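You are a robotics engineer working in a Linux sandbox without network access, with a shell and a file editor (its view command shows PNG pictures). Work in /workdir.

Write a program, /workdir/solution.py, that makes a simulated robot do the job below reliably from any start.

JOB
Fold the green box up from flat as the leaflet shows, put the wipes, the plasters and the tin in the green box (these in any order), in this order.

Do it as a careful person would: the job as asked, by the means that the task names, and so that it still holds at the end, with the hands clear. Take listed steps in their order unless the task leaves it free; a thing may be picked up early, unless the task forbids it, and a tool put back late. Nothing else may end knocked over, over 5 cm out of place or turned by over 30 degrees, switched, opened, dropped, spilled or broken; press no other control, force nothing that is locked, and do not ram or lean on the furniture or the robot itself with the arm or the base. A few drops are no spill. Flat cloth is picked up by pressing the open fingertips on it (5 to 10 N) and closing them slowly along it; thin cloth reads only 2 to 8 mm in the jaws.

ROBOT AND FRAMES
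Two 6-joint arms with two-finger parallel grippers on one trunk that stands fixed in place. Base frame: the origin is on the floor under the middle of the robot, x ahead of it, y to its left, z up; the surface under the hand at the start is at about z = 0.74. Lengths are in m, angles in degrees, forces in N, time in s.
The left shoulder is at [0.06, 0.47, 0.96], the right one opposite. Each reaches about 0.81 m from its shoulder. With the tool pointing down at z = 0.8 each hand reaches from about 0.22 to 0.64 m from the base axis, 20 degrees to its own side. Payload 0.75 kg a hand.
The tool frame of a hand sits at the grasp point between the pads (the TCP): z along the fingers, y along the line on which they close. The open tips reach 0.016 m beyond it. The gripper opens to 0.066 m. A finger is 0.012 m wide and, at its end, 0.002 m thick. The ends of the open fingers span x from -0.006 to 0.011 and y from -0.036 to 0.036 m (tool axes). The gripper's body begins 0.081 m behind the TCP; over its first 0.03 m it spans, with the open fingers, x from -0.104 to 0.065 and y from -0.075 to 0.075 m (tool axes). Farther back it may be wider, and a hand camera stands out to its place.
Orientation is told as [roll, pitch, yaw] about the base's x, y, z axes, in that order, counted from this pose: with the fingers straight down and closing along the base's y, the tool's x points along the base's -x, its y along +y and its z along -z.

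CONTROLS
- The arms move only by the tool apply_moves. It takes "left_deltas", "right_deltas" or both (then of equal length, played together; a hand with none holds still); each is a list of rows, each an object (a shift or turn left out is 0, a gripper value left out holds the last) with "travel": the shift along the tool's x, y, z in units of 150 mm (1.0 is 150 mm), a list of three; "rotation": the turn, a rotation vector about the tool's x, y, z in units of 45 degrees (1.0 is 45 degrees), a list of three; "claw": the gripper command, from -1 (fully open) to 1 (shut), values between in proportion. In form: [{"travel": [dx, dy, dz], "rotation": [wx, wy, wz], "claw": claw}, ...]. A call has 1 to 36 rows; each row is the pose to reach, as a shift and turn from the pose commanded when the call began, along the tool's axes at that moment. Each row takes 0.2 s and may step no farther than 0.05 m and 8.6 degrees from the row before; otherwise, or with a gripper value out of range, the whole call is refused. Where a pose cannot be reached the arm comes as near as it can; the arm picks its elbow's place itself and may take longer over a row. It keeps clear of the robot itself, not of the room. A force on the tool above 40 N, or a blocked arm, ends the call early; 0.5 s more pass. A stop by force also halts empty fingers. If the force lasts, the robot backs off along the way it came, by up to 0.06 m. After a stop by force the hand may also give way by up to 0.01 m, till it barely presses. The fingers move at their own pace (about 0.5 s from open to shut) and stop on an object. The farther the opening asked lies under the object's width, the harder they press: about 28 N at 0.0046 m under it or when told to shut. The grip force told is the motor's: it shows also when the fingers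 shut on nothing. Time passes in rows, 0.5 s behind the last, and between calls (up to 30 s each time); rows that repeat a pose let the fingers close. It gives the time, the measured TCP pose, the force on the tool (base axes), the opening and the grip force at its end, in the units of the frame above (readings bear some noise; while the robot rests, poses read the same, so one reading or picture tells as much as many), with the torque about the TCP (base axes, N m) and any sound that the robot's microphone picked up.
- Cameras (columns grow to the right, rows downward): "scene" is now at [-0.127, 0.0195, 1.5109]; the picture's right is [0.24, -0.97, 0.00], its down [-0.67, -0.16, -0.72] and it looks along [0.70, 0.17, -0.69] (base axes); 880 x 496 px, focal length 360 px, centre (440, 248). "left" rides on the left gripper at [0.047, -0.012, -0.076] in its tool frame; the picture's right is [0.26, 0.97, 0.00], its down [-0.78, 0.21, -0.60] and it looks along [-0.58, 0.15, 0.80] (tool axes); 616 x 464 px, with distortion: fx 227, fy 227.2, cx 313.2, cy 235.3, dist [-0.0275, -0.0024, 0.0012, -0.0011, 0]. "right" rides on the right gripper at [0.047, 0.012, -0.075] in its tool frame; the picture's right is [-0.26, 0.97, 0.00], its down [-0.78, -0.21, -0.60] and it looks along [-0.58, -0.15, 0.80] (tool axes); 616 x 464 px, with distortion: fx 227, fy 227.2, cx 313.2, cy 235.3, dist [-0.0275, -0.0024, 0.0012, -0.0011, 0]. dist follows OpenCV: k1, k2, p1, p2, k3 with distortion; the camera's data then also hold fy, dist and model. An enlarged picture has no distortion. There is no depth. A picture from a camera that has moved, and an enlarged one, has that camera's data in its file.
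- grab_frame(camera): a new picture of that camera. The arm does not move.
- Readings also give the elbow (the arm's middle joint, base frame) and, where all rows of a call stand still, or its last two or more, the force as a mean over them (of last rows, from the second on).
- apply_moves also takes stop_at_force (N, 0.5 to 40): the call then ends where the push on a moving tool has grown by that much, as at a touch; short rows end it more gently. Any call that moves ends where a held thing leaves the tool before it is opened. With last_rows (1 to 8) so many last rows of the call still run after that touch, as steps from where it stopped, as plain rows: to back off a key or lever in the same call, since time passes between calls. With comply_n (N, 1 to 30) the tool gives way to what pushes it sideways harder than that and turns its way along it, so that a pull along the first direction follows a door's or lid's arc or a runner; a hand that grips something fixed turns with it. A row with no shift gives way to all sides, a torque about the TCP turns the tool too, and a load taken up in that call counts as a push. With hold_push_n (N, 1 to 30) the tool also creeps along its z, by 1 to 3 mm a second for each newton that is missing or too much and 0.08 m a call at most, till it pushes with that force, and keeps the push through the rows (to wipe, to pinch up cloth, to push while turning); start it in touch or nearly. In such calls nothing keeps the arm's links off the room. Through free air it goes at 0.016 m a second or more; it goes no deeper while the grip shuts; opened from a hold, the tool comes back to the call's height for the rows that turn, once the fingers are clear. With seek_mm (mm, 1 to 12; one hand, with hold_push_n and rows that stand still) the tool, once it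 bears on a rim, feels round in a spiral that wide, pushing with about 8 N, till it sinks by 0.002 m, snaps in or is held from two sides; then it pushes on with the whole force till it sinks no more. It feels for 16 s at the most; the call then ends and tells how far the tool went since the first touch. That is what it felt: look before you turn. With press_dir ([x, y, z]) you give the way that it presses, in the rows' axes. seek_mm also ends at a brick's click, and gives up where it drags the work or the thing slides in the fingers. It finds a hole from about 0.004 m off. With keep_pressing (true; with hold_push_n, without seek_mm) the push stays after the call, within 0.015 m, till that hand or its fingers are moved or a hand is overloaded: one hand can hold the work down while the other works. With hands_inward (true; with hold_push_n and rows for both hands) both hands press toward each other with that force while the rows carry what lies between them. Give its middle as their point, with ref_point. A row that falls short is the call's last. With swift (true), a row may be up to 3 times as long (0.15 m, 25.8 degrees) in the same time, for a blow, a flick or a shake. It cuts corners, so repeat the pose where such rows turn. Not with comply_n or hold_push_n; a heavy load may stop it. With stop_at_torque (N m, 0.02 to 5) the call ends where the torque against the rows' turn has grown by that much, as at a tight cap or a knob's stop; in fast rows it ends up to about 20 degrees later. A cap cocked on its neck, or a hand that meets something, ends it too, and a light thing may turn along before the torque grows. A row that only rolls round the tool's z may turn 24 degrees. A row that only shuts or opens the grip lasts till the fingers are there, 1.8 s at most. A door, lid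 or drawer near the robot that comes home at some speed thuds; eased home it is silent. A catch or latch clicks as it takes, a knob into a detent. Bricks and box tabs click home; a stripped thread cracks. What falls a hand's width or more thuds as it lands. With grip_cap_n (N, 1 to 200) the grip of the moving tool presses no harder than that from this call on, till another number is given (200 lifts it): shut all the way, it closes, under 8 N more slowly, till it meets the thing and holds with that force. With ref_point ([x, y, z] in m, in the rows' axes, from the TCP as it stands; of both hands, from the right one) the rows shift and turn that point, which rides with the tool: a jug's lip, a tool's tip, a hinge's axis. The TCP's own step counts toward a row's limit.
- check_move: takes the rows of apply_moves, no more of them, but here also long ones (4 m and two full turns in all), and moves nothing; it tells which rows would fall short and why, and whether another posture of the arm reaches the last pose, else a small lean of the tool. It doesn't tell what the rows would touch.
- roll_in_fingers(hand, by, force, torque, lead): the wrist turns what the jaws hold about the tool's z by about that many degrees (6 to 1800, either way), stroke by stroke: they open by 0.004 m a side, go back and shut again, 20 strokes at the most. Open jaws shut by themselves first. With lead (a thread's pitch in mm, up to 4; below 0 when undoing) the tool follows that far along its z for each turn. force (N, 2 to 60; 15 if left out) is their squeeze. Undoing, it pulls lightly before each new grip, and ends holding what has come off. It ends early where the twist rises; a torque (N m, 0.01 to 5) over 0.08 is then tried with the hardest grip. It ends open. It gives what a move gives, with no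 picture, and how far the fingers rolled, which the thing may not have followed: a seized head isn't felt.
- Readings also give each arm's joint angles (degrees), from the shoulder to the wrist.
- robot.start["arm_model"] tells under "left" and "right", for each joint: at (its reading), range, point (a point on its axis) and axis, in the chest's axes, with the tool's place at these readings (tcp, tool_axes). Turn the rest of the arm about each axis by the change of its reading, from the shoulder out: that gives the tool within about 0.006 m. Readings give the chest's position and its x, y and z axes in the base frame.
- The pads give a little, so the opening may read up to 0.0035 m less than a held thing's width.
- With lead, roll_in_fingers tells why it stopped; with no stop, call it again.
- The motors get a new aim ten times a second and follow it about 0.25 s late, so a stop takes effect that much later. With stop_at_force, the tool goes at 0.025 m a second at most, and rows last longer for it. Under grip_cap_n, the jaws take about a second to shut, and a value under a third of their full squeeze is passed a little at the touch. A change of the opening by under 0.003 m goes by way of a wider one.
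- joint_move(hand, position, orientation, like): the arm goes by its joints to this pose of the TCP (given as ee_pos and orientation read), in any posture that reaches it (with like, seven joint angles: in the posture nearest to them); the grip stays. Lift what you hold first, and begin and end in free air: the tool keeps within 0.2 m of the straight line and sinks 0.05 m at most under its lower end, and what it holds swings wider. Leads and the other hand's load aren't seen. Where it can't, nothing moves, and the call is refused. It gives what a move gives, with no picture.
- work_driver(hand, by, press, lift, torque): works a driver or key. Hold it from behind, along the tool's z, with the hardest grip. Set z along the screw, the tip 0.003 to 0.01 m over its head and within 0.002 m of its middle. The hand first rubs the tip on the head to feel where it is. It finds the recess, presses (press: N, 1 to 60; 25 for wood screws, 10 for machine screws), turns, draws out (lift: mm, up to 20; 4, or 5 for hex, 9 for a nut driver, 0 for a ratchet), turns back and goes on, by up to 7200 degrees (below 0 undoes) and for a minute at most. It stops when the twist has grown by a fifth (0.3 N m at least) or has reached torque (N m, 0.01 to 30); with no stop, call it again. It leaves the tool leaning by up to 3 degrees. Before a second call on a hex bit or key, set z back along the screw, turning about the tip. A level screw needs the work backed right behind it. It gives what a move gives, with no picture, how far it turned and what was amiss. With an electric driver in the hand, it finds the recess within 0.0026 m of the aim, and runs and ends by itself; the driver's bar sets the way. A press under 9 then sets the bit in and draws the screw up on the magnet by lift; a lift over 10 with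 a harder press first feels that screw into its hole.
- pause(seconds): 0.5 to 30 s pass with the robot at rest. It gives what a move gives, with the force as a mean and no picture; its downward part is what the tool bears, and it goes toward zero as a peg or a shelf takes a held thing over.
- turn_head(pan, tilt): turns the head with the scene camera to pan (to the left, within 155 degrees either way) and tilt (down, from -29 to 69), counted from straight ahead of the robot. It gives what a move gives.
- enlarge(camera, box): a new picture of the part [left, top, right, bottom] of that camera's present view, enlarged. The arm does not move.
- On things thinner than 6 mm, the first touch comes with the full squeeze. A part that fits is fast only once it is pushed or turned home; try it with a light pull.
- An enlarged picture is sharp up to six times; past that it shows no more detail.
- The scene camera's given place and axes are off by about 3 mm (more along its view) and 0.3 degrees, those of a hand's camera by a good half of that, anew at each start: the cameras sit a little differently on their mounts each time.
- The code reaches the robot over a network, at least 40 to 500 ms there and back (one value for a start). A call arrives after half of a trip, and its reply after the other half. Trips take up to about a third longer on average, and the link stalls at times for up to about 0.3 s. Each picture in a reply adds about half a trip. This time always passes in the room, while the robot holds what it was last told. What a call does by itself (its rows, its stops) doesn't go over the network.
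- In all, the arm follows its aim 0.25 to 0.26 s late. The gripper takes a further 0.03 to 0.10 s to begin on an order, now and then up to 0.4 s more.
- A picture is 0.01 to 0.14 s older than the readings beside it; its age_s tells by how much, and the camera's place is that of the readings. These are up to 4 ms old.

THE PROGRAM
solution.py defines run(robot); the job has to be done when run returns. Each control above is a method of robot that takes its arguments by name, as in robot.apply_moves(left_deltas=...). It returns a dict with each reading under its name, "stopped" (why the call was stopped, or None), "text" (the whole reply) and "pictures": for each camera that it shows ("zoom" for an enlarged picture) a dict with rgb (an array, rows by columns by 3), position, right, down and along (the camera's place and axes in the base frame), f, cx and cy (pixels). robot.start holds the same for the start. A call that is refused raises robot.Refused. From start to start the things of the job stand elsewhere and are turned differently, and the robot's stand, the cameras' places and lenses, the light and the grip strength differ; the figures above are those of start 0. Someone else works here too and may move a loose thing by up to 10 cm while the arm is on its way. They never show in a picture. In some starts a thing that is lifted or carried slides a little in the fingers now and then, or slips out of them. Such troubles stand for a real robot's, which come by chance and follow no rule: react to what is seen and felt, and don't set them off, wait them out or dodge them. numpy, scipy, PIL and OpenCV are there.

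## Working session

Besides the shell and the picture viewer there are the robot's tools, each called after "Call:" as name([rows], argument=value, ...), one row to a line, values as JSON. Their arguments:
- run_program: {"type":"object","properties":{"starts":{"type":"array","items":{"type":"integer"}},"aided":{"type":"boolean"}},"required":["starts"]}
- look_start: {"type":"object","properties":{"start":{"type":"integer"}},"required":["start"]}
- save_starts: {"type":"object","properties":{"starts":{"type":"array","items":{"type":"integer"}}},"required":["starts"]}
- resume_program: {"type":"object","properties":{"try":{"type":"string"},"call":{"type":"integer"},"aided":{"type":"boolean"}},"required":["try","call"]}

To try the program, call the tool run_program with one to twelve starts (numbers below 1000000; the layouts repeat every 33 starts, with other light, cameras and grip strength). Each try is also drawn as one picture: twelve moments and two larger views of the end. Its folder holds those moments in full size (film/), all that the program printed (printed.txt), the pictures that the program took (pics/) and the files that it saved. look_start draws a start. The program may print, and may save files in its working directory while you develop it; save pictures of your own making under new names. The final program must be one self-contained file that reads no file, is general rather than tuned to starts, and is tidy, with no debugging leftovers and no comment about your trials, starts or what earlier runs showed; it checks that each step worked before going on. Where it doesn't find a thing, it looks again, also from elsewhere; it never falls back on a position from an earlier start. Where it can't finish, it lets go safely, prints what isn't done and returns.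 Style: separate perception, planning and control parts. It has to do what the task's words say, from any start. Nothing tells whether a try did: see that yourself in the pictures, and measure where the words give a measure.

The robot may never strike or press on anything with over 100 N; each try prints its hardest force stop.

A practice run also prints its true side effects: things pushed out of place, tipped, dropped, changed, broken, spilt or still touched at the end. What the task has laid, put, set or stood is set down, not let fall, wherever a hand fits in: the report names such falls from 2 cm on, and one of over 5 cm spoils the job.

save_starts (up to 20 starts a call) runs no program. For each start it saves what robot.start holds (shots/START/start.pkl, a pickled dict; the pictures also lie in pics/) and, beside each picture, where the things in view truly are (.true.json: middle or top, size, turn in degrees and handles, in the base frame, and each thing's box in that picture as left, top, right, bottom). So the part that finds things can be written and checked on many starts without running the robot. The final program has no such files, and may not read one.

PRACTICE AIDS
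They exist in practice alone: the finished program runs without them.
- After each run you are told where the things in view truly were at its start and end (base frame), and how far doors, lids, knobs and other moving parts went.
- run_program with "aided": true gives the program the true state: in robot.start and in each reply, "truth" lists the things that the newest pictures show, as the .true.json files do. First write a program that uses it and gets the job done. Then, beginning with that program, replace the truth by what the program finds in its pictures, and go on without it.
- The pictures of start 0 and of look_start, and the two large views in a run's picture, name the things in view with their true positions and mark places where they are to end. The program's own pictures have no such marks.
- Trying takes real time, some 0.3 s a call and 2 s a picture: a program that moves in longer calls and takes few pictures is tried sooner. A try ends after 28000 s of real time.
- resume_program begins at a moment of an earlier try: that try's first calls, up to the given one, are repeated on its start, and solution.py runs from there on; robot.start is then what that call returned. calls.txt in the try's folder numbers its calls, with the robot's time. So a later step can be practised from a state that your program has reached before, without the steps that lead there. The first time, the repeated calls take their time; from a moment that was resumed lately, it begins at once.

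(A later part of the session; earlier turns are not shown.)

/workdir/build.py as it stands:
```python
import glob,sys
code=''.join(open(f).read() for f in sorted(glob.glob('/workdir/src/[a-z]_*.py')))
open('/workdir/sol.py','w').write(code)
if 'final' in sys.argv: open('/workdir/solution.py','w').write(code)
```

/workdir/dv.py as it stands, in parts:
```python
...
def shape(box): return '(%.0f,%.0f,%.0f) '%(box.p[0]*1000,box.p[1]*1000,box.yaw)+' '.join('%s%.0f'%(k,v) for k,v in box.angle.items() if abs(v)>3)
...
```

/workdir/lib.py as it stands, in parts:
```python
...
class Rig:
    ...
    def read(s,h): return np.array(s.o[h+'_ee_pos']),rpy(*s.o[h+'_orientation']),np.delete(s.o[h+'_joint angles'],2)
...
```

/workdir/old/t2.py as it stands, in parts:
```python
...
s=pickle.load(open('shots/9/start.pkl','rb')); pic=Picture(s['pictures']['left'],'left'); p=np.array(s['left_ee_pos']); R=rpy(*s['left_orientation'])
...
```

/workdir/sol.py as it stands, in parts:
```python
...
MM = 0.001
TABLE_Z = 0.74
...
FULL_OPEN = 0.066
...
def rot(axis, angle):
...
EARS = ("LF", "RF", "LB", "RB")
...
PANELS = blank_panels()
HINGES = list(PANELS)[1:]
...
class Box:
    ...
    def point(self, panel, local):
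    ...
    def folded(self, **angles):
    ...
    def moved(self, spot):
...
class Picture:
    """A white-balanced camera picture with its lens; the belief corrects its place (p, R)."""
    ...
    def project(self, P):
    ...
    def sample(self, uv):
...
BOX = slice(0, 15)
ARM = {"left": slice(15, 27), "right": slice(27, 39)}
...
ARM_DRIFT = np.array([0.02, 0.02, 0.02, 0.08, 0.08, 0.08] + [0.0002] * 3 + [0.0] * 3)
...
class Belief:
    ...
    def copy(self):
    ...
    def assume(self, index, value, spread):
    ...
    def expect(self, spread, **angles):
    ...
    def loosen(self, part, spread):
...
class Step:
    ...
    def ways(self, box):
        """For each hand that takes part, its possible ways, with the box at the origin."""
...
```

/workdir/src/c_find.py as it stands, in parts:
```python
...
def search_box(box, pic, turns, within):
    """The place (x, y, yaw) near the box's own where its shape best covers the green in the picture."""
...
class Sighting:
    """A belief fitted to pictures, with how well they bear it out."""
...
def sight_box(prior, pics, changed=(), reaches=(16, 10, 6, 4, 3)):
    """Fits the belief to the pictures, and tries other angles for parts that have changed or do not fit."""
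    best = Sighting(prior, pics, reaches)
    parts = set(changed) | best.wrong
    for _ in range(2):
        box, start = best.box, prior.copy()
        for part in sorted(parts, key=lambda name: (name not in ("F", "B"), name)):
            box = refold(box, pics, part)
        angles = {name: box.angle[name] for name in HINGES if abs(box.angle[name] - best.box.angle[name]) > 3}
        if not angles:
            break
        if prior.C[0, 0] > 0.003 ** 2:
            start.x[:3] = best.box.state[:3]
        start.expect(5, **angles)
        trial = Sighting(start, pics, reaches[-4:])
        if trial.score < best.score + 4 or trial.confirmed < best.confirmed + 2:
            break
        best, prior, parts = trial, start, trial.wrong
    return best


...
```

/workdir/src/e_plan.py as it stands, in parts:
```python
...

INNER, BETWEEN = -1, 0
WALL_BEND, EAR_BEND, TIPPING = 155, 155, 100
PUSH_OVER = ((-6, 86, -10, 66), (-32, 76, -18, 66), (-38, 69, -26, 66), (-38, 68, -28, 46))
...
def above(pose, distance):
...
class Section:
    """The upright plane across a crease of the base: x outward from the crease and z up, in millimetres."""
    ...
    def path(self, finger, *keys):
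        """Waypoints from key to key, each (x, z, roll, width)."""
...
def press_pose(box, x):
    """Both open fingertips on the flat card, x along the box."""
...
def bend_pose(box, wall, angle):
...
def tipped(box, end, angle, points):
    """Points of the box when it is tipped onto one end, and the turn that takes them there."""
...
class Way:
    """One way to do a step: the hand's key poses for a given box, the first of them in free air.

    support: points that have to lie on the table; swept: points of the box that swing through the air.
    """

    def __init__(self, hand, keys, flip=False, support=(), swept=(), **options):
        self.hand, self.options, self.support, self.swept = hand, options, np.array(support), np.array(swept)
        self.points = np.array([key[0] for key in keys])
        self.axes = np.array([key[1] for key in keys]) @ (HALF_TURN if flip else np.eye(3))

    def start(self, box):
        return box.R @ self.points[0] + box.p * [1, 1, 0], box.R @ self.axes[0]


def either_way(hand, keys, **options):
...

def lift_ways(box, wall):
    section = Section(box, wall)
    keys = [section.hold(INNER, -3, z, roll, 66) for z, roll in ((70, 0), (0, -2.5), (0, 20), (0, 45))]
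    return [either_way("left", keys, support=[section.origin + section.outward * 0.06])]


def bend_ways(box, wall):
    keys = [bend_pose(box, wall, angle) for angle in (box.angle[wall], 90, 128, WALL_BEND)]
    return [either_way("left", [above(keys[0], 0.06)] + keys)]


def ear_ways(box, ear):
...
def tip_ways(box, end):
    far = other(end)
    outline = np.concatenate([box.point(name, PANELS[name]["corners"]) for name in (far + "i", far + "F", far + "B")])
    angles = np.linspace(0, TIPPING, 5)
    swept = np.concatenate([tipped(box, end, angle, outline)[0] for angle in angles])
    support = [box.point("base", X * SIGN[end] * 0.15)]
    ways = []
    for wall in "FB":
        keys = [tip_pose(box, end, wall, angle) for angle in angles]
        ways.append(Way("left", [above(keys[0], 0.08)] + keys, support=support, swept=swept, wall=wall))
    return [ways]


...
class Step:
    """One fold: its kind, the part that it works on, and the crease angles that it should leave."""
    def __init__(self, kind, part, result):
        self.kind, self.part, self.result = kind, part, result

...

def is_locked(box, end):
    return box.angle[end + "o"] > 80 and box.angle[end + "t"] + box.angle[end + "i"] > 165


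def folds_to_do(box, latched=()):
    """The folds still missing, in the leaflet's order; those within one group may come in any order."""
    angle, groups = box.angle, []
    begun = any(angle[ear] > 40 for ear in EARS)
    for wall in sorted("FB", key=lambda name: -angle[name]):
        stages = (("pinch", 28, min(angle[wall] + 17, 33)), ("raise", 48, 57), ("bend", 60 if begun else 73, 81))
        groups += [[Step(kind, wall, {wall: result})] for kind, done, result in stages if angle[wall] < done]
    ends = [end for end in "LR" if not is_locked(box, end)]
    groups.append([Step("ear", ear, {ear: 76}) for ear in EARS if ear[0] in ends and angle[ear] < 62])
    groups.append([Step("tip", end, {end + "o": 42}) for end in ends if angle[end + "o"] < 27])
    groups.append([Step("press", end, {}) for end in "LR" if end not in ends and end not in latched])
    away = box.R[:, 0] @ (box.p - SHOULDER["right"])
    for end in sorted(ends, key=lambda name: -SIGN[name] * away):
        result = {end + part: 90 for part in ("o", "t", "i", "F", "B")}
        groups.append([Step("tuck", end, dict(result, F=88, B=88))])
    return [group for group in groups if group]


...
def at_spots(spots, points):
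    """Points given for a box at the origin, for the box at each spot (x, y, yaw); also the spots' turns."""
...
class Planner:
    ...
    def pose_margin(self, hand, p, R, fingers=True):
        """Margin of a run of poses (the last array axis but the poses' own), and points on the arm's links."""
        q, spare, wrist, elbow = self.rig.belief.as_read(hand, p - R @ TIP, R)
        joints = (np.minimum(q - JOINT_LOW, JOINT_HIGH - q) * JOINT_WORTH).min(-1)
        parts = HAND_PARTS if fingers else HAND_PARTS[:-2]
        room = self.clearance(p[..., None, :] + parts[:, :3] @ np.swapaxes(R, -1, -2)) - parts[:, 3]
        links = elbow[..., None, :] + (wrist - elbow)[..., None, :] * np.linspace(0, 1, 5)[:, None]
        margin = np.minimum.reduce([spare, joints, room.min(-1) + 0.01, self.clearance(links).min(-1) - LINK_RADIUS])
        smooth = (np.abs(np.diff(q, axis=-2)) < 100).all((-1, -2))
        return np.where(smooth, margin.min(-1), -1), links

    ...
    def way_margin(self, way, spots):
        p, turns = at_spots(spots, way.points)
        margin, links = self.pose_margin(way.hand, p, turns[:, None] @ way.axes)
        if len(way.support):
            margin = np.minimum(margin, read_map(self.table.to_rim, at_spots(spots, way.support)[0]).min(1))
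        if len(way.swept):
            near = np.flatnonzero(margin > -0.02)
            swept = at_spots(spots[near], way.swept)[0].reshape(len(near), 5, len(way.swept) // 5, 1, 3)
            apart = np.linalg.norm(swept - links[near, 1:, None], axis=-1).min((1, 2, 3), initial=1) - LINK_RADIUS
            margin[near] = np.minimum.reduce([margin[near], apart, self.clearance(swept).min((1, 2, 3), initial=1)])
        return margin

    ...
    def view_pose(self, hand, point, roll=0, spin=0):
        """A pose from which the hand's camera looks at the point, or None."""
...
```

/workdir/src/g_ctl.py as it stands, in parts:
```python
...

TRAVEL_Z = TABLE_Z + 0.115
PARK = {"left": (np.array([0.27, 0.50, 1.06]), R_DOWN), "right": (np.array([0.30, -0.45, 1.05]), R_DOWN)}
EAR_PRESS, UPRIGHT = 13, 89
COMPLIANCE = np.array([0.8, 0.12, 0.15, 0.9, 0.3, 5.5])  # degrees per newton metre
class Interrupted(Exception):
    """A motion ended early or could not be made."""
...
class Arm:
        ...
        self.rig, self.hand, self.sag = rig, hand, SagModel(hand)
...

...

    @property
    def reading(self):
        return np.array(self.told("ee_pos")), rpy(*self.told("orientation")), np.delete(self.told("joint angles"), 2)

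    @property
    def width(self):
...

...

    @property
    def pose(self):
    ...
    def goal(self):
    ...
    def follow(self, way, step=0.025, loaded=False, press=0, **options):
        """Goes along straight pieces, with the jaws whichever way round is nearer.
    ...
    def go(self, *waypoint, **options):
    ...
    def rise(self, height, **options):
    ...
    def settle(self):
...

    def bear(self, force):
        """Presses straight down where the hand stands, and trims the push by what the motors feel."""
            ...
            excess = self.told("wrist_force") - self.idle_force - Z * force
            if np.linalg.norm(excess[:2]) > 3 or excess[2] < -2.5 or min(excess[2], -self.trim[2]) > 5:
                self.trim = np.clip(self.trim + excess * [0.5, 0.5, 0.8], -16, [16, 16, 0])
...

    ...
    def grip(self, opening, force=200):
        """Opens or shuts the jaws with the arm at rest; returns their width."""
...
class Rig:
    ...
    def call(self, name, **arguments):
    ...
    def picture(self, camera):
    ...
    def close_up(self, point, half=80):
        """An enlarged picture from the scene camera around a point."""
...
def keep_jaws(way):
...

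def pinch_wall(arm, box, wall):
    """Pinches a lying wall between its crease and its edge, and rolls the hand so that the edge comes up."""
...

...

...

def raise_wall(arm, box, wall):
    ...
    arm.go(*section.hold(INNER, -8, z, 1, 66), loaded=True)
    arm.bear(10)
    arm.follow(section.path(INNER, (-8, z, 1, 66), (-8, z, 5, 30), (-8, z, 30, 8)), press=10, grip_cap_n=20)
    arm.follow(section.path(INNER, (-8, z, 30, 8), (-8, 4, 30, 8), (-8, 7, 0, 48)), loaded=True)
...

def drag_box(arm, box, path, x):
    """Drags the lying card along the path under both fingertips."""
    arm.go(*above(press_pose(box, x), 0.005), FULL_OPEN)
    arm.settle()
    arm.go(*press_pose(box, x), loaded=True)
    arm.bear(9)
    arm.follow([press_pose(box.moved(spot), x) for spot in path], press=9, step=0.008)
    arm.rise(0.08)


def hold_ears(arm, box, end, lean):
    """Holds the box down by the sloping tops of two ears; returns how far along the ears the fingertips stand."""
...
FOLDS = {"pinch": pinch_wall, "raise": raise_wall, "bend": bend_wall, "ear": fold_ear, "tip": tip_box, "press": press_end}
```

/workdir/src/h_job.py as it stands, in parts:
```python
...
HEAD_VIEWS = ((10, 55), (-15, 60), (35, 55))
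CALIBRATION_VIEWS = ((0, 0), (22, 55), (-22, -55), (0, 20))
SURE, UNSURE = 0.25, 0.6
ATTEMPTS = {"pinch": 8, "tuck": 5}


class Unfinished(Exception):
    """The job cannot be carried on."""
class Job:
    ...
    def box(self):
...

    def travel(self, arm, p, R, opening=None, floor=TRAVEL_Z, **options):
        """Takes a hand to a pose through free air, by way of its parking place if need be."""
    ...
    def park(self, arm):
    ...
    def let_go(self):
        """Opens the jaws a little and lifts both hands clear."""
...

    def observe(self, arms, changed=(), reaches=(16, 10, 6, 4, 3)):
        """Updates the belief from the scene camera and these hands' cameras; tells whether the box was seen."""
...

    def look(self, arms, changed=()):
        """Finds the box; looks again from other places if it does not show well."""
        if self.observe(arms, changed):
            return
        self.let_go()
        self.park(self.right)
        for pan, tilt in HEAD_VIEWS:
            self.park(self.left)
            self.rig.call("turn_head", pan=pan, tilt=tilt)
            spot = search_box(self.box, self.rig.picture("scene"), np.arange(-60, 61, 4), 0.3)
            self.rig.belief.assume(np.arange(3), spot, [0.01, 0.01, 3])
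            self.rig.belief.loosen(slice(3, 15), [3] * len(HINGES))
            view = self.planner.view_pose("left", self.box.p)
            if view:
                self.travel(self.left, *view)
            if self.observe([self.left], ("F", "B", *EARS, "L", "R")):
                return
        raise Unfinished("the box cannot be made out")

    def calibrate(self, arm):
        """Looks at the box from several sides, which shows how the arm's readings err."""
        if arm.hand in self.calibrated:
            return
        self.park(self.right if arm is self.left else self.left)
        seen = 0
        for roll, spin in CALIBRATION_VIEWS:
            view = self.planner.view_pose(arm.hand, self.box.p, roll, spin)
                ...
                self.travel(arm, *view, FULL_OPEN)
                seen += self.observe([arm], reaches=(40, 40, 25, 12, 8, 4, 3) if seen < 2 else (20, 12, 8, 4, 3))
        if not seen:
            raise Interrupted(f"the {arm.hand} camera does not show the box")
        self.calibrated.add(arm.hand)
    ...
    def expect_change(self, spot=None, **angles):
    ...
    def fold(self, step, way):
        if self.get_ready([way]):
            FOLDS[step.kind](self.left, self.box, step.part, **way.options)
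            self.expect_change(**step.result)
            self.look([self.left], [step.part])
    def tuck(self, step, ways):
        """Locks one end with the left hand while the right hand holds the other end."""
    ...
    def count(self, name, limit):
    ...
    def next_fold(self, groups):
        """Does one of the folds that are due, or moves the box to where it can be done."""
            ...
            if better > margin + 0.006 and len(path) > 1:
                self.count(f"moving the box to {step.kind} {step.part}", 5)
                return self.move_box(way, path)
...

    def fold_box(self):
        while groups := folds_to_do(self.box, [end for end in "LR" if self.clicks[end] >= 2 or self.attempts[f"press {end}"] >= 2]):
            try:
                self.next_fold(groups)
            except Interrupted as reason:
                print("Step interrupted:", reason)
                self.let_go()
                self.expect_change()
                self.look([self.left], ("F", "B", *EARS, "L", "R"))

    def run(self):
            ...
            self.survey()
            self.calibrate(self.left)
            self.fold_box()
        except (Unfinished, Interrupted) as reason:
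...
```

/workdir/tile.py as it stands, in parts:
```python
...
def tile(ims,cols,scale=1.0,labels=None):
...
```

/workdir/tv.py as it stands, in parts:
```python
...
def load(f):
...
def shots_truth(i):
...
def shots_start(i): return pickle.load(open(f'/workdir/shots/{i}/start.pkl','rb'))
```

View /workdir/v/a.png

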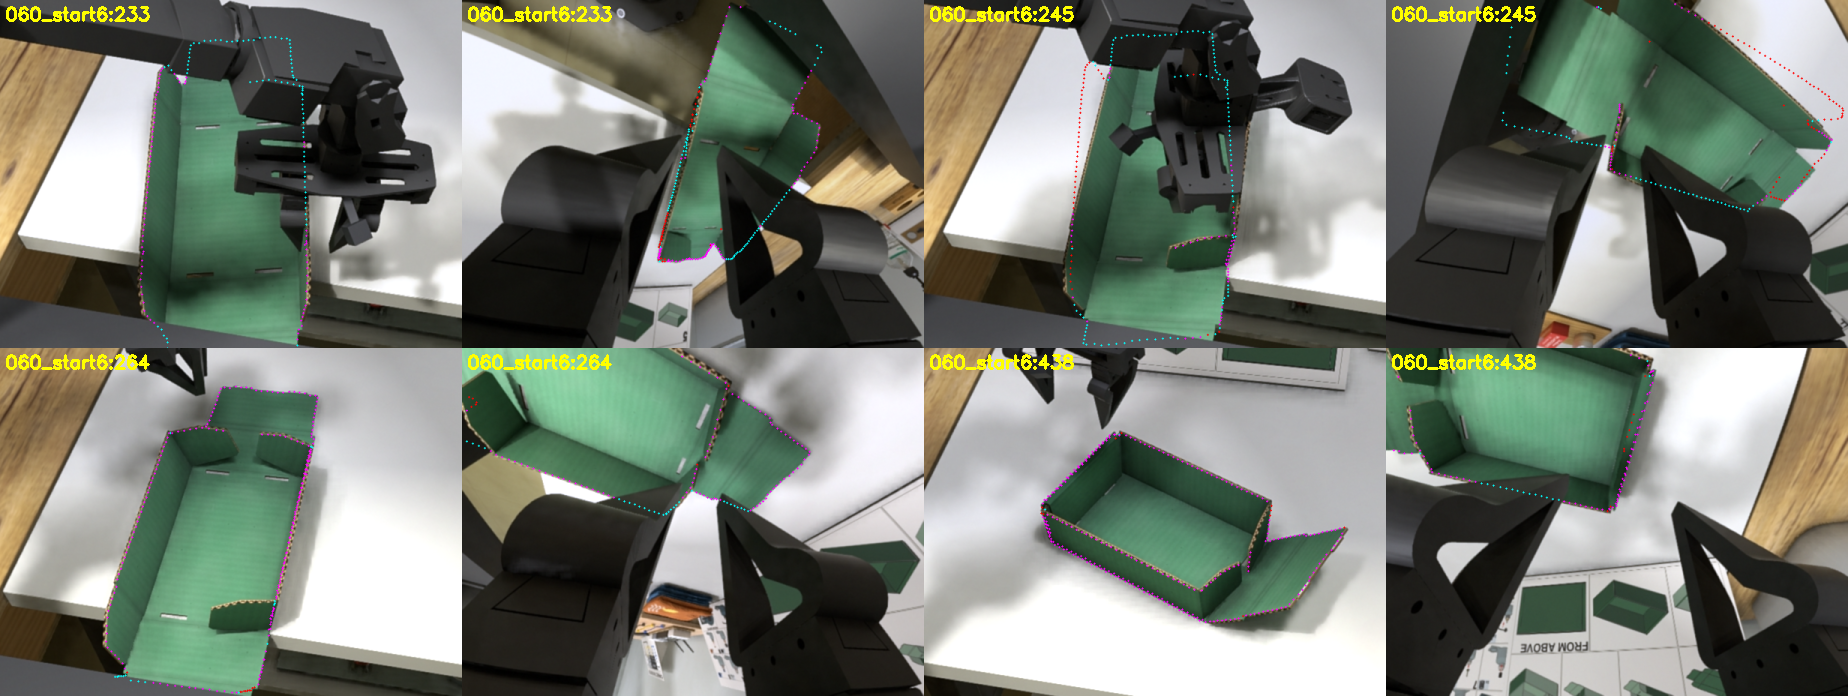

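```bash
cd /workdir && cat > ed.py <<'EOF'
def sub(f,a,b,n=1):
    f='/workdir/'+f; s=open(f).read(); assert s.count(a)>=1,(f,a); open(f,'w').write(s.replace(a,b,n))
def fn(f,start,new,end=None):
    """replace from `start` up to the next def at the same indent (or `end`)"""
    import re
    f='/workdir/'+f; s=open(f).read(); i=s.index(start); ind=len(start)-len(start.lstrip())
    if end: j=s.index(end,i+1)
    else:
        m=re.compile(r'\n\n+(?= {0,%d}\S)'%ind).search(s,i)
        j=m.start()+1 if m else len(s)
    open(f,'w').write(s[:i]+new+s[j:])
EOF
python3 - <<'EOF'
from ed import *
g,e,h,c='src/g_ctl.py','src/e_plan.py','src/h_job.py','src/c_find.py'
fn(g,'def pinch_wall(','''def pinch_wall(arm, box, wall, roll):
    """Pinches a lying wall between its crease and its edge, and rolls the hand so that the edge comes up."""
    section = Section(box, wall)

    def hold(height, angle, width=66):
        return section.hold(INNER, -4.5, height, angle, width)

    arm.follow([hold(40, roll), hold(6, roll)])
    arm.settle()
    arm.go(*hold(1.4, roll), loaded=True)
    arm.bear(PINCH_PRESS)
    width = arm.grip(0, 9) / MM
    if width > 15:
        arm.follow(keep_jaws(hold(1.4, angle, width - 1) for angle in np.linspace(roll, 44, 12)[1:]), press=PINCH_PRESS)
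        roll = 44
    arm.follow([hold(4, roll, width)[:2], hold(8, roll), hold(8, roll)], loaded=True)
    arm.follow([hold(25, roll / 2), hold(70, 0)])
''')
sub(g,'EAR_PRESS, UPRIGHT = 13, 89','PINCH_PRESS, EAR_PRESS, UPRIGHT = 30, 13, 89')
sub(g,'    arm.bear(10)\n','    arm.bear(16)\n'); sub(g,'press=10, grip_cap_n=20','press=16, grip_cap_n=12')
fn(g,'def drag_box(','''def drag_box(arm, box, path, x):
    """Drags the lying card along the path under both fingertips."""
    arm.go(*above(press_pose(box, x), 0.005), FULL_OPEN)
    arm.settle()
    arm.go(*press_pose(box, x), loaded=True)
    for first in range(1, len(path), 2):
        arm.bear(14, sideways=False)
        arm.follow([press_pose(box.moved(spot), x) for spot in path[first:first + 2]], press=14, step=0.008)
    arm.go(arm.pose[0] + Z * 0.01, arm.goal[1], loaded=True)
    arm.rise(0.07)
''')
sub(g,'def bear(self, force):','def bear(self, force, sideways=True):')
sub(g,'''            if np.linalg.norm(excess[:2]) > 3 or''','''            excess[:2] *= sideways
            if np.linalg.norm(excess[:2]) > 3 or''')
# planner
sub(e,'''        self.axes = np.array([key[1] for key in keys]) @''','''        self.points[0, 2] = max(self.points[0, 2], TRAVEL_Z)
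        self.axes = np.array([key[1] for key in keys]) @''')
sub(g,'TRAVEL_Z = TABLE_Z + 0.115\n',''); sub(e,'INNER, BETWEEN = -1, 0\n','TRAVEL_Z = TABLE_Z + 0.115\nINNER, BETWEEN = -1, 0\n')
sub(e,'swept: points of the box that swing through the air.','swept: for each later key, points of the box that swing through the air.')
fn(e,'def lift_ways(','''def far_corners(box, part, angles):
    """For each angle of a wall or an ear, the corners of the ears that swing widest with it."""
    ears = [ear for ear in EARS if ear.endswith(part)]
    return [np.concatenate([box.folded(**{part: angle}).point(ear, PANELS[ear]["corners"][3:]) for ear in ears])
            for angle in angles]


def lift_ways(box, wall):
    section = Section(box, wall)
    keys = [section.hold(INNER, -4.5, z, roll, 66) for z, roll in ((70, 0), (0, -2), (0, 20), (0, 45))]
    return [either_way("left", keys, support=[section.origin + section.outward * 0.06],
                       swept=far_corners(box, wall, (35, 60, 100)))]
''')
fn(e,'def bend_ways(','''def bend_ways(box, wall):
    angles = (box.angle[wall], 90, 128, WALL_BEND)
    keys = [bend_pose(box, wall, angle) for angle in angles]
    return [either_way("left", [above(keys[0], 0.06)] + keys, swept=far_corners(box, wall, angles))]
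''')
sub(e,'np.concatenate([tipped(box, end, angle, outline)[0] for angle in angles])','[tipped(box, end, angle, outline)[0] for angle in angles]')
sub(e,'at_spots(spots[near], way.swept)[0].reshape(len(near), 5, len(way.swept) // 5, 1, 3)','at_spots(spots[near], way.swept.reshape(-1, 3))[0].reshape(len(near), *way.swept.shape[:2], 1, 3)')
sub(e,'''        margin = np.minimum.reduce([spare, joints, room''','''        limit = np.minimum(spare, joints + 0.006)
        margin = np.minimum.reduce([spare, joints, 4 * limit - 0.018, room''')
sub(e,'("pinch", 28, min(angle[wall] + 17, 33)), ("raise", 48, 57), ("bend", 60 if begun else 73, 81)','("pinch", 33, min(0.6 * angle[wall] + 20, 38)), ("raise", 48, 57), ("bend", 60 if begun else 70, 77)')
sub(e,'''    ends = [end for end in "LR" if not is_locked(box, end)]''','''    ends = [end for end in "LR" if end not in latched and not is_locked(box, end)]''')
sub(e,'''        result = {end + part: 90 for part in ("o", "t", "i", "F", "B")}
        groups.append([Step("tuck", end, dict(result, F=88, B=88))])''','''        groups.append([Step("tuck", end, dict(locked_angles(end), F=86, B=86))])''')
sub(e,'def is_locked(','''def locked_angles(end):
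    return {end + part: angle for part, angle in zip("otiFB", (89.5, 80, 99, 89.5, 89.5))}


def is_locked(''')
# perception
sub(c,'''    """Fits the belief to the pictures, and tries other angles for parts that have changed or do not fit."""
    best = Sighting(prior, pics, reaches)
    parts = set(changed) | best.wrong
''','''    """Fits the belief to the pictures, and tries other angles for the parts that may have changed."""
    best, parts = Sighting(prior, pics, reaches), set(changed)
''')
sub(c,'trial, start, trial.wrong','trial, start, trial.wrong & parts')
fn(h,'    def observe(','''    def sight(self, prior, arms, changed=(), reaches=(16, 10, 6, 4, 3)):
        """Fits a belief to new pictures from the scene camera and from these hands' cameras."""
        prior = prior.copy()
        prior.loosen(BOX, [0.0005, 0.0005, 0.2] + [0.3] * len(HINGES))
        for end in self.latched:
            prior.expect(0.5, **locked_angles(end))
        for arm in arms:
            prior.loosen(ARM[arm.hand], ARM_DRIFT)
        pics = [self.rig.close_up(prior.box.p + Z * 0.03)] + [self.rig.picture(arm.hand) for arm in arms]
        return sight_box(prior, pics, [part for part in changed if part[0] not in self.latched], reaches)

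    def observe(self, arms, changed=(), **options):
        """Updates the belief from where the hands are; tells whether the box showed well enough for that."""
        sighting = self.sight(self.rig.belief, arms, changed, **options)
        unmoved = np.abs((sighting.box.state - self.box.state)[:3] / [0.003, 0.003, 1.5]).max() < 1
        if seen := sighting.doubt < (UNSURE if unmoved else SURE):
            self.rig.belief = sighting.belief
        return seen
''')
fn(h,'    def look(','''    def look(self, arms, changed=()):
        if not self.observe(arms, changed):
            self.look_again(changed)

    def look_again(self, changed=()):
        """Takes the hands out of the way and searches for the box, from one view after another."""
        self.let_go()
        self.park(self.right)
        for attempt, (pan, tilt) in enumerate(HEAD_VIEWS):
            self.park(self.left)
            self.rig.call("turn_head", pan=pan, tilt=tilt)
            prior = self.rig.belief.copy()
            spot = search_box(self.box, self.rig.picture("scene"), np.arange(-60, 61, 3), 0.3)
            prior.assume(np.arange(3), spot, [0.01, 0.01, 3])
            prior.loosen(slice(3, 15), [3] * len(HINGES))
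            parts = ALL_PARTS if attempt else changed
            sighting = self.sight(prior, [], parts)
            view = self.planner.view_pose("left", sighting.box.p)
            if view and sighting.doubt < 1:
                self.travel(self.left, *view, FULL_OPEN)
                sighting = self.sight(sighting.belief, [self.left], parts)
            if sighting.doubt < (SURE, 0.4, UNSURE)[attempt]:
                self.rig.belief = sighting.belief
                return
        raise Unfinished("the box cannot be made out")
''')
sub(h,'SURE, UNSURE = 0.25, 0.6','SURE, UNSURE = 0.25, 0.6\nALL_PARTS = ("F", "B", *EARS, "L", "R")\nPINCH_ROLLS = (-1.8, -1.2, -2.3)')
sub(h,'''    def travel(''','''    @property
    def latched(self):
        return [end for end in "LR" if self.clicks[end] >= 2]

    def travel(''')
sub(h,'''                seen += self.observe([arm], reaches=(40, 40, 25, 12, 8, 4, 3) if seen < 2 else (20, 12, 8, 4, 3))
''','''                sighting = self.sight(self.rig.belief, [arm], reaches=(40, 40, 25, 12, 8, 4, 3)[2 * (seen > 1):])
                if sighting.doubt < SURE:
                    self.rig.belief, seen = sighting.belief, seen + 1
''')
sub(h,'''        if not seen:
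            raise Interrupted(f"the {arm.hand} camera does not show the box")''','''        if seen < 2:
            raise Interrupted(f"the {arm.hand} camera does not show the box")''')
sub(h,'''            FOLDS[step.kind](self.left, self.box, step.part, **way.options)
''','''            options = dict(way.options)
            if step.kind == "pinch":
                options["roll"] = PINCH_ROLLS[(self.attempts[step.name] - 1) % 3] if self.box.angle[step.part] < 8 else 0
            FOLDS[step.kind](self.left, self.box, step.part, **options)
''')
sub(e,'self.kind, self.part, self.result = kind, part, result','self.kind, self.part, self.result, self.name = kind, part, result, f"{kind} {part}"')
sub(h,'{step.kind} {step.part}','{step.name}',9)
fn(h,'    def fold_box(','''    def fold_box(self):
        while groups := folds_to_do(self.box, self.latched):
            try:
                self.next_fold(groups)
            except Interrupted as reason:
                print("Step interrupted:", reason)
                self.expect_change()
                self.look_again(ALL_PARTS)
''')
sub(h,'''            self.calibrate(self.left)
            self.fold_box()''','''            self.fold_box()''')
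sub(h,'ATTEMPTS = {"pinch": 8, "tuck": 5}','ATTEMPTS = {"pinch": 10, "raise": 5, "tuck": 6}')
EOF
python3 build.py && python3 t2.py 0 6 9 14 20 2>&1 | cut -c1-330; sed -n '/def next_fold/,/def fold_box/p' src/h_job.py
```

```text
0 2s >0(0.36,0.38,-45 n4 m24) raF beF raB beB eaRF eaRB eaLB >F(0.36,0.33,45 n7 m35) eaLF tiL >F(0.29,0.22,90 n8 m30) tiR tuR prR prR prR prR prR prR prR prR prR prR prR prR prR prR prR prR prR prR prR prR
6 3s >-65(0.44,0.20,-92 n11 m30) raF beF raB >F(0.42,0.24,58 n11 m23) beB eaRB eaLB eaRF eaLF >B(0.48,0.22,58 n5 m45) tiL >B(0.44,0.11,73 n8 m42) tiR tuR prR prR prR prR prR prR prR prR prR prR prR prR prR prR prR prR prR prR prR
9 2s raF beF raB beB eaRF eaLB eaRB >F(0.37,0.07,-120 n8 m40) eaLF tiL >F(0.37,0.12,-285 n12 m40) tiR tuR prR prR prR prR prR prR prR prR prR prR prR prR prR prR prR prR prR prR prR prR prR
14 4s >0(0.41,0.18,-57 n8 m26) raF beF raB beB eaLF eaLB eaRF >F(0.33,0.27,-57 n7 m31) eaRB tiL >F(0.38,0.15,78 n10 m43) tiR >F(0.35,0.14,93 n3 m41) tuR prR prR prR prR prR prR prR prR prR prR prR prR prR prR prR prR prR prR prR
20 3s >0(0.40,0.30,-8 n10 m40) raF beF raB beB eaLF eaRF eaLB >F(0.43,0.26,82 n7 m25) eaRB tiL tiR >F(0.36,0.20,82 n6 m42) tuR prR prR prR prR prR prR prR prR prR prR prR prR prR prR prR prR prR prR prR prR
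    def next_fold(self, groups):
        """Does one of the folds that are due, or moves the box to where it can be done."""
        rated = [(step, *self.planner.best_ways(step, self.box)) for step in groups[0]]
        step, ways, margin = max(rated, key=lambda option: option[2])
        if margin < ENOUGH:
            way, path, better = self.planner.relocation(self.box, [later for group in groups for later in group])
            if better > margin + 0.006 and len(path) > 1:
                self.count(f"moving the box to {step.name}", 5)
                return self.move_box(way, path)
            if margin < -0.005:
                raise Unfinished(f"no place found to {step.name}")
        self.count(f"{step.name}", ATTEMPTS.get(step.kind, 4))
        clicks = self.rig.clicks
        self.tuck(step, ways) if step.kind == "tuck" else self.fold(step, ways[0])
        self.clicks[step.part] += self.rig.clicks - clicks

    def fold_box(self):
```

```bash
cd /workdir && python3 - <<'EOF'
from ed import *
h='src/h_job.py'
sub(h,'''        self.count(f"{step.name}", ATTEMPTS.get(step.kind, 4))
        clicks = self.rig.clicks
        self.tuck(step, ways) if step.kind == "tuck" else self.fold(step, ways[0])
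        self.clicks[step.part] += self.rig.clicks - clicks
''','''        self.count(step.name, ATTEMPTS.get(step.kind, 4))
        clicks = self.rig.clicks
        try:
            self.tuck(step, ways) if step.kind == "tuck" else self.fold(step, ways[0])
        finally:
            self.clicks[step.part] += self.rig.clicks - clicks
''')
sub(h,'''        return [end for end in "LR" if self.clicks[end] >= 2]''','''        """The ends whose two tabs have clicked, or which have been pressed home as often as makes sense."""
        return [end for end in "LR" if self.clicks[end] >= 2 or self.attempts[f"press {end}"] >= 3]''')
sub(h,'''            try:
                self.next_fold(groups)''','''            try:
                self.calibrate(self.left)
                self.next_fold(groups)''')
sub(h,'''            return
        self.park(self.right if''','''            return
        self.count(f"calibrating the {arm.hand} arm", 3)
        self.park(self.right if''')
EOF
python3 build.py; cat t2.py tv.py; ls shots | tr '\n' ' '; python3 - <<'EOF'
import json,glob
f=glob.glob('/workdir/shots/9/pics/*scene*.true.json')[0]
for t in json.load(open(f)) if isinstance(json.load(open(f)),list) else json.load(open(f))['things']:
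    if t['name'] in('wipes','plasters','tin','green box inside','small bamboo board'): print(t)
EOF
```

```text
from tv import *
import sys,kin
class G: pass
for i in map(int,sys.argv[1:]):
    d=shots_start(i)['pictures']['scene']; pic=Picture(d,'scene'); box=true_box(shots_truth(i)); g=G(); g.belief=Belief()
    P=Planner(g,TableMap(pic,box)); out=[]; t=time.time(); moved=False
    for k in range(40):
        groups=folds_to_do(box)
        if not groups: break
        rated=[(P.best_ways(s,box)[1],s) for s in groups[0]]; m,s=max(rated,key=lambda a:a[0])
        if m<ENOUGH and not moved:
            way,path,mm=P.relocation(box,[s for gr in groups for s in gr]); moved=True
            if way is None: out.append('NOROUTE'); continue
            box=box.moved(path[-1]); out.append('>%s(%.2f,%.2f,%.0f n%d m%.0f)'%(list(way.options.values())[0],*path[-1],len(path),mm*1000)); continue
        moved=False
        if s.kind!='pinch' or m<ENOUGH: out.append('%s%s%s'%(s.kind[:2],s.part,'!%.0f'%(m*1000) if m<ENOUGH else ''))
        box=box.folded(**s.result)
    print(i,'%.0fs'%(time.time()-t),' '.join(out))
"""dev helpers for offline vision tests"""
import json,pickle,time
from sol import *
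from tile import tile
np.set_printoptions(precision=2,suppress=True,linewidth=200,legacy='1.25')
SHORT={'front wall':'F','back wall':'B','left front ear':'LF','right front ear':'RF','left back ear':'LB','right back ear':'RB','left outer wall':'Lo','left wall top':'Lt','left inner wall':'Li','right outer wall':'Ro','right wall top':'Rt','right inner wall':'Ri'}
def true_box(T):
    t=T['green box']; x=np.r_[t['centre'][:2],t['yaw'],np.zeros(12)]
    for k,v in SHORT.items():
        if 'green box '+k in T: x[3+HINGES.index(v)]=T['green box '+k]['now']
    return Box(x)
def load(f):
    d=json.load(open(f+'.json')); d['rgb']=cv2.imread(f+'.png')[...,::-1]; return d
def draw(pic,box,tol=3):
    im=np.ascontiguousarray(np.clip(pic.colour[...,::-1]*210,0,255).astype('u1'))
    _,_,uv,nr,al=visible_edges(box,pic)
    if len(uv):
        d,ok,cov=find_edges(pic,uv,nr,al,tol)
        for u,o,c in zip(uv,ok,cov): cv2.circle(im,tuple(np.round(u).astype(int)),1,(255,0,255) if o else (255,255,0) if c else (0,0,255),-1)
    return im[16:480,132:748] if im.shape[1]>700 else im
def shots_truth(i):
    T={}
    for c in ['scene','left','right']:
        for t in json.load(open(f'/workdir/shots/{i}/pics/000_{c}.true.json'))['things']: T[t['name']]=t
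    return T
def shots_start(i): return pickle.load(open(f'/workdir/shots/{i}/start.pkl','rb'))
0 1 10 11 12 13 14 15 16 17 18 19 2 20 21 22 23 24 25 26 27 28 29 3 30 31 32 4 5 6 7 8 9 {'name': 'wipes', 'centre': [0.447, -0.154, 0.762], 'size': [0.086, 0.046, 0.03], 'yaw': -46.0, 'tilt': 0, 'foot_top_z': [0.747, 0.777], 'box': [467, 261, 503, 297]}
{'name': 'green box inside', 'top': [0.356, 0.181, 0.743], 'size': [0.152, 0.096], 'yaw': -60.0}
{'name': 'plasters', 'centre': [0.501, -0.095, 0.759], 'size': [0.07, 0.042, 0.024], 'yaw': -42.0, 'tilt': 0, 'foot_top_z': [0.747, 0.771], 'box': [446, 251, 474, 278]}
{'name': 'tin', 'centre': [0.555, -0.036, 0.761], 'size': [0.05, 0.05, 0.028], 'yaw': -42.0, 'tilt': 0, 'foot_top_z': [0.747, 0.775], 'box': [428, 240, 446, 259]}
{'name': 'small bamboo board', 'centre': [0.504, -0.091, 0.743], 'size': [0.11, 0.25, 0.007], 'yaw': -42.0, 'tilt': 0, 'foot_top_z': [0.74, 0.747], 'box': [411, 235, 508, 305]}
```

```bash
cd /workdir && python3 - <<'EOF'
from tv import *
ims=[];labs=[]
for i in [0,3,6,9,14,17,20,25,28,31]:
    st=shots_start(i)
    for cam in('scene','right'):
        T={t['name']:t for t in json.load(open(f'shots/{i}/pics/000_{cam}.true.json'))['things']}
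        if 'plasters' not in T: continue
        pic=Picture(st['pictures'][cam],cam); c=np.round(pic.project(np.array(T['plasters']['centre']))).astype(int); r=60 if cam=='scene' else 120
        im=np.pad(np.clip(pic.colour[...,::-1]*210,0,255).astype('u1'),((200,200),(200,200),(0,0)))[c[1]+200-r:c[1]+200+r,c[0]+200-r:c[0]+200+r]
        if im.shape[:2]==(2*r,2*r): ims.append(cv2.resize(im,(300,300),interpolation=cv2.INTER_CUBIC)); labs.append('%d%s'%(i,cam[0]))
cv2.imwrite('v/a.png',tile(ims[:15],5,1,labs))
EOF
```

```text
(no output)
```

View /workdir/v/a.png

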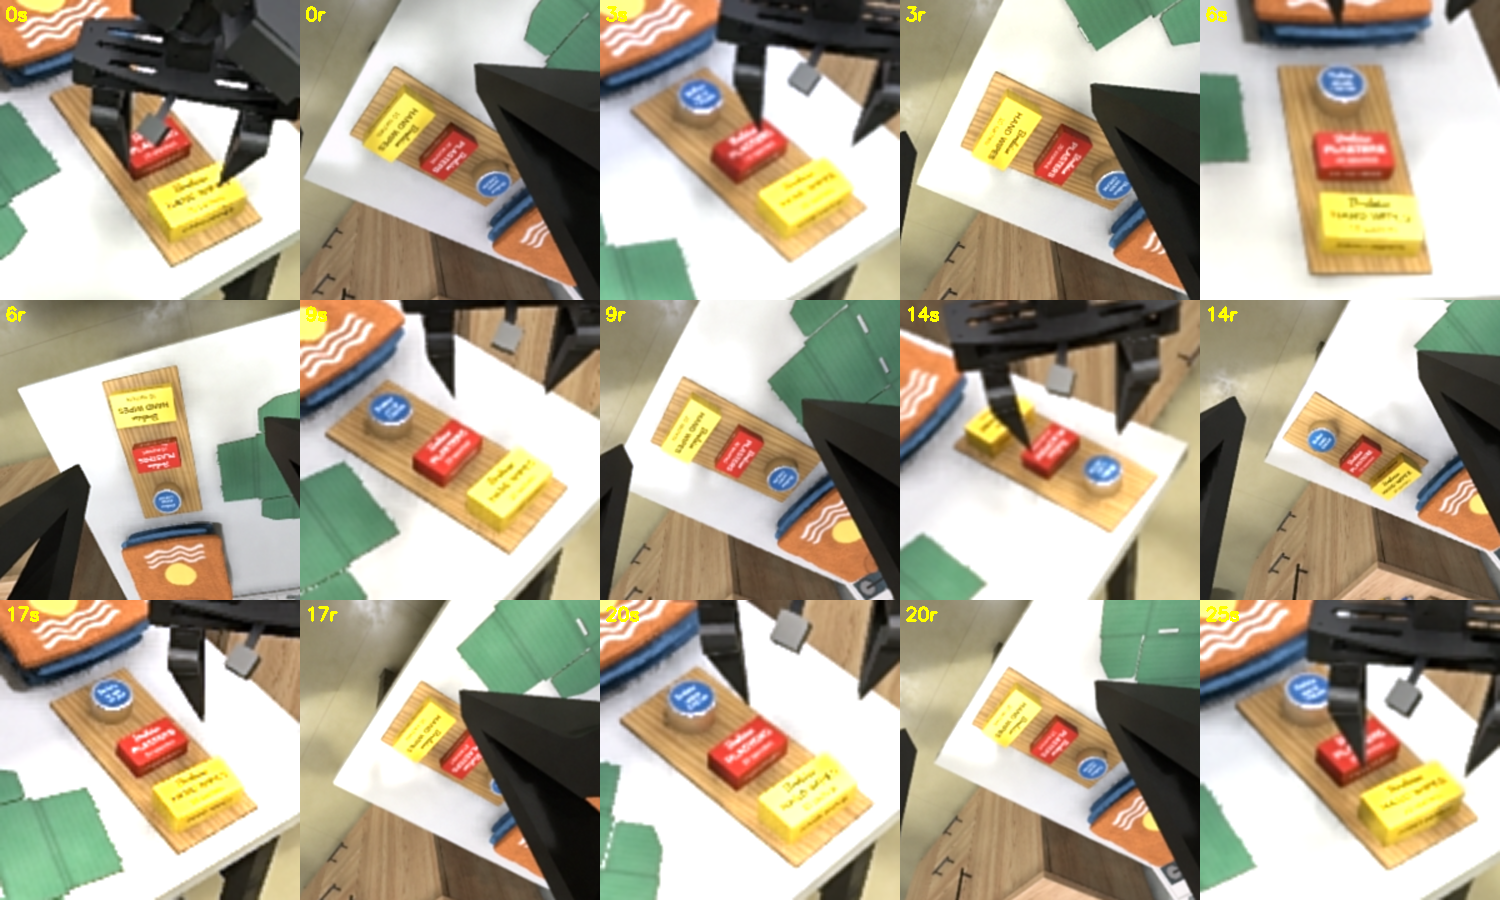

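```bash
cd /workdir && python3 - <<'EOF'
from tv import *
from collections import defaultdict
S=defaultdict(list)
for i in range(33):
    st=shots_start(i); T=shots_truth(i); pic=Picture(st['pictures']['scene'],'scene')
    def samp(key,t,loc):
        P=np.array(t['centre'])+loc@rot(Z,t['yaw']).T; c=pic.sample(pic.project(P)[None])[0]; c=c[c.max(1)>0.25]
        if len(c)>len(loc)*.7: S[key].append(np.median(np.c_[c[:,1]/c[:,0],c[:,2]/c[:,0],c.max(1)],0))
    g=np.random.RandomState(0).uniform(-1,1,(40,3))
    for n in('wipes','plasters'):
        if n in T:
            s=np.array(T[n]['size'])/2; samp(n+' top',T[n],g*s*[.8,.8,0]+s*Z)
            R=rot(Z,T[n]['yaw']); v=(pic.p-T[n]['centre'])@R; k=np.abs(v[:2]).argmax(); e=np.eye(3)[k]
            samp(n+' side',T[n],g*s*(1-e)*.5+e*s*np.sign(v[k]))
    if 'tin' in T: a=g[:,0]*np.pi; samp('tin',T['tin'],np.c_[.016*np.cos(a),.016*np.sin(a),0*a+.014])
    if 'small bamboo board' in T: samp('board',T['small bamboo board'],np.c_[np.sign(g[:,0])*.048,g[:,1]*.1,0*g[:,0]+.004])
for k,v in S.items(): print(k,len(v),*[np.percentile(np.array(v)[:,j],[3,20,50,80,97]) for j in range(3)])
EOF
```

```text
wipes top 32 [0.86 0.89 0.91 0.95 0.99] [0.28 0.3  0.33 0.41 0.52] [1.3  1.38 1.47 1.57 1.68]
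wipes side 32 [0.79 0.81 0.83 0.85 0.88] [0.18 0.22 0.25 0.29 0.36] [0.61 0.88 1.01 1.1  1.17]
plasters top 32 [0.41 0.45 0.48 0.52 0.53] [0.37 0.39 0.43 0.47 0.49] [1.04 1.16 1.21 1.29 1.42]
plasters side 33 [0.29 0.31 0.39 0.5  0.6 ] [0.16 0.19 0.23 0.3  0.36] [0.49 0.57 0.69 0.76 0.88]
board 26 [0.76 0.78 0.79 0.8  0.82] [0.44 0.47 0.49 0.51 0.54] [0.91 0.98 1.03 1.09 1.16]
tin 30 [1.1  1.25 1.34 1.49 1.61] [1.34 1.65 1.87 2.16 2.49] [0.59 0.81 0.91 0.96 1.09]
```

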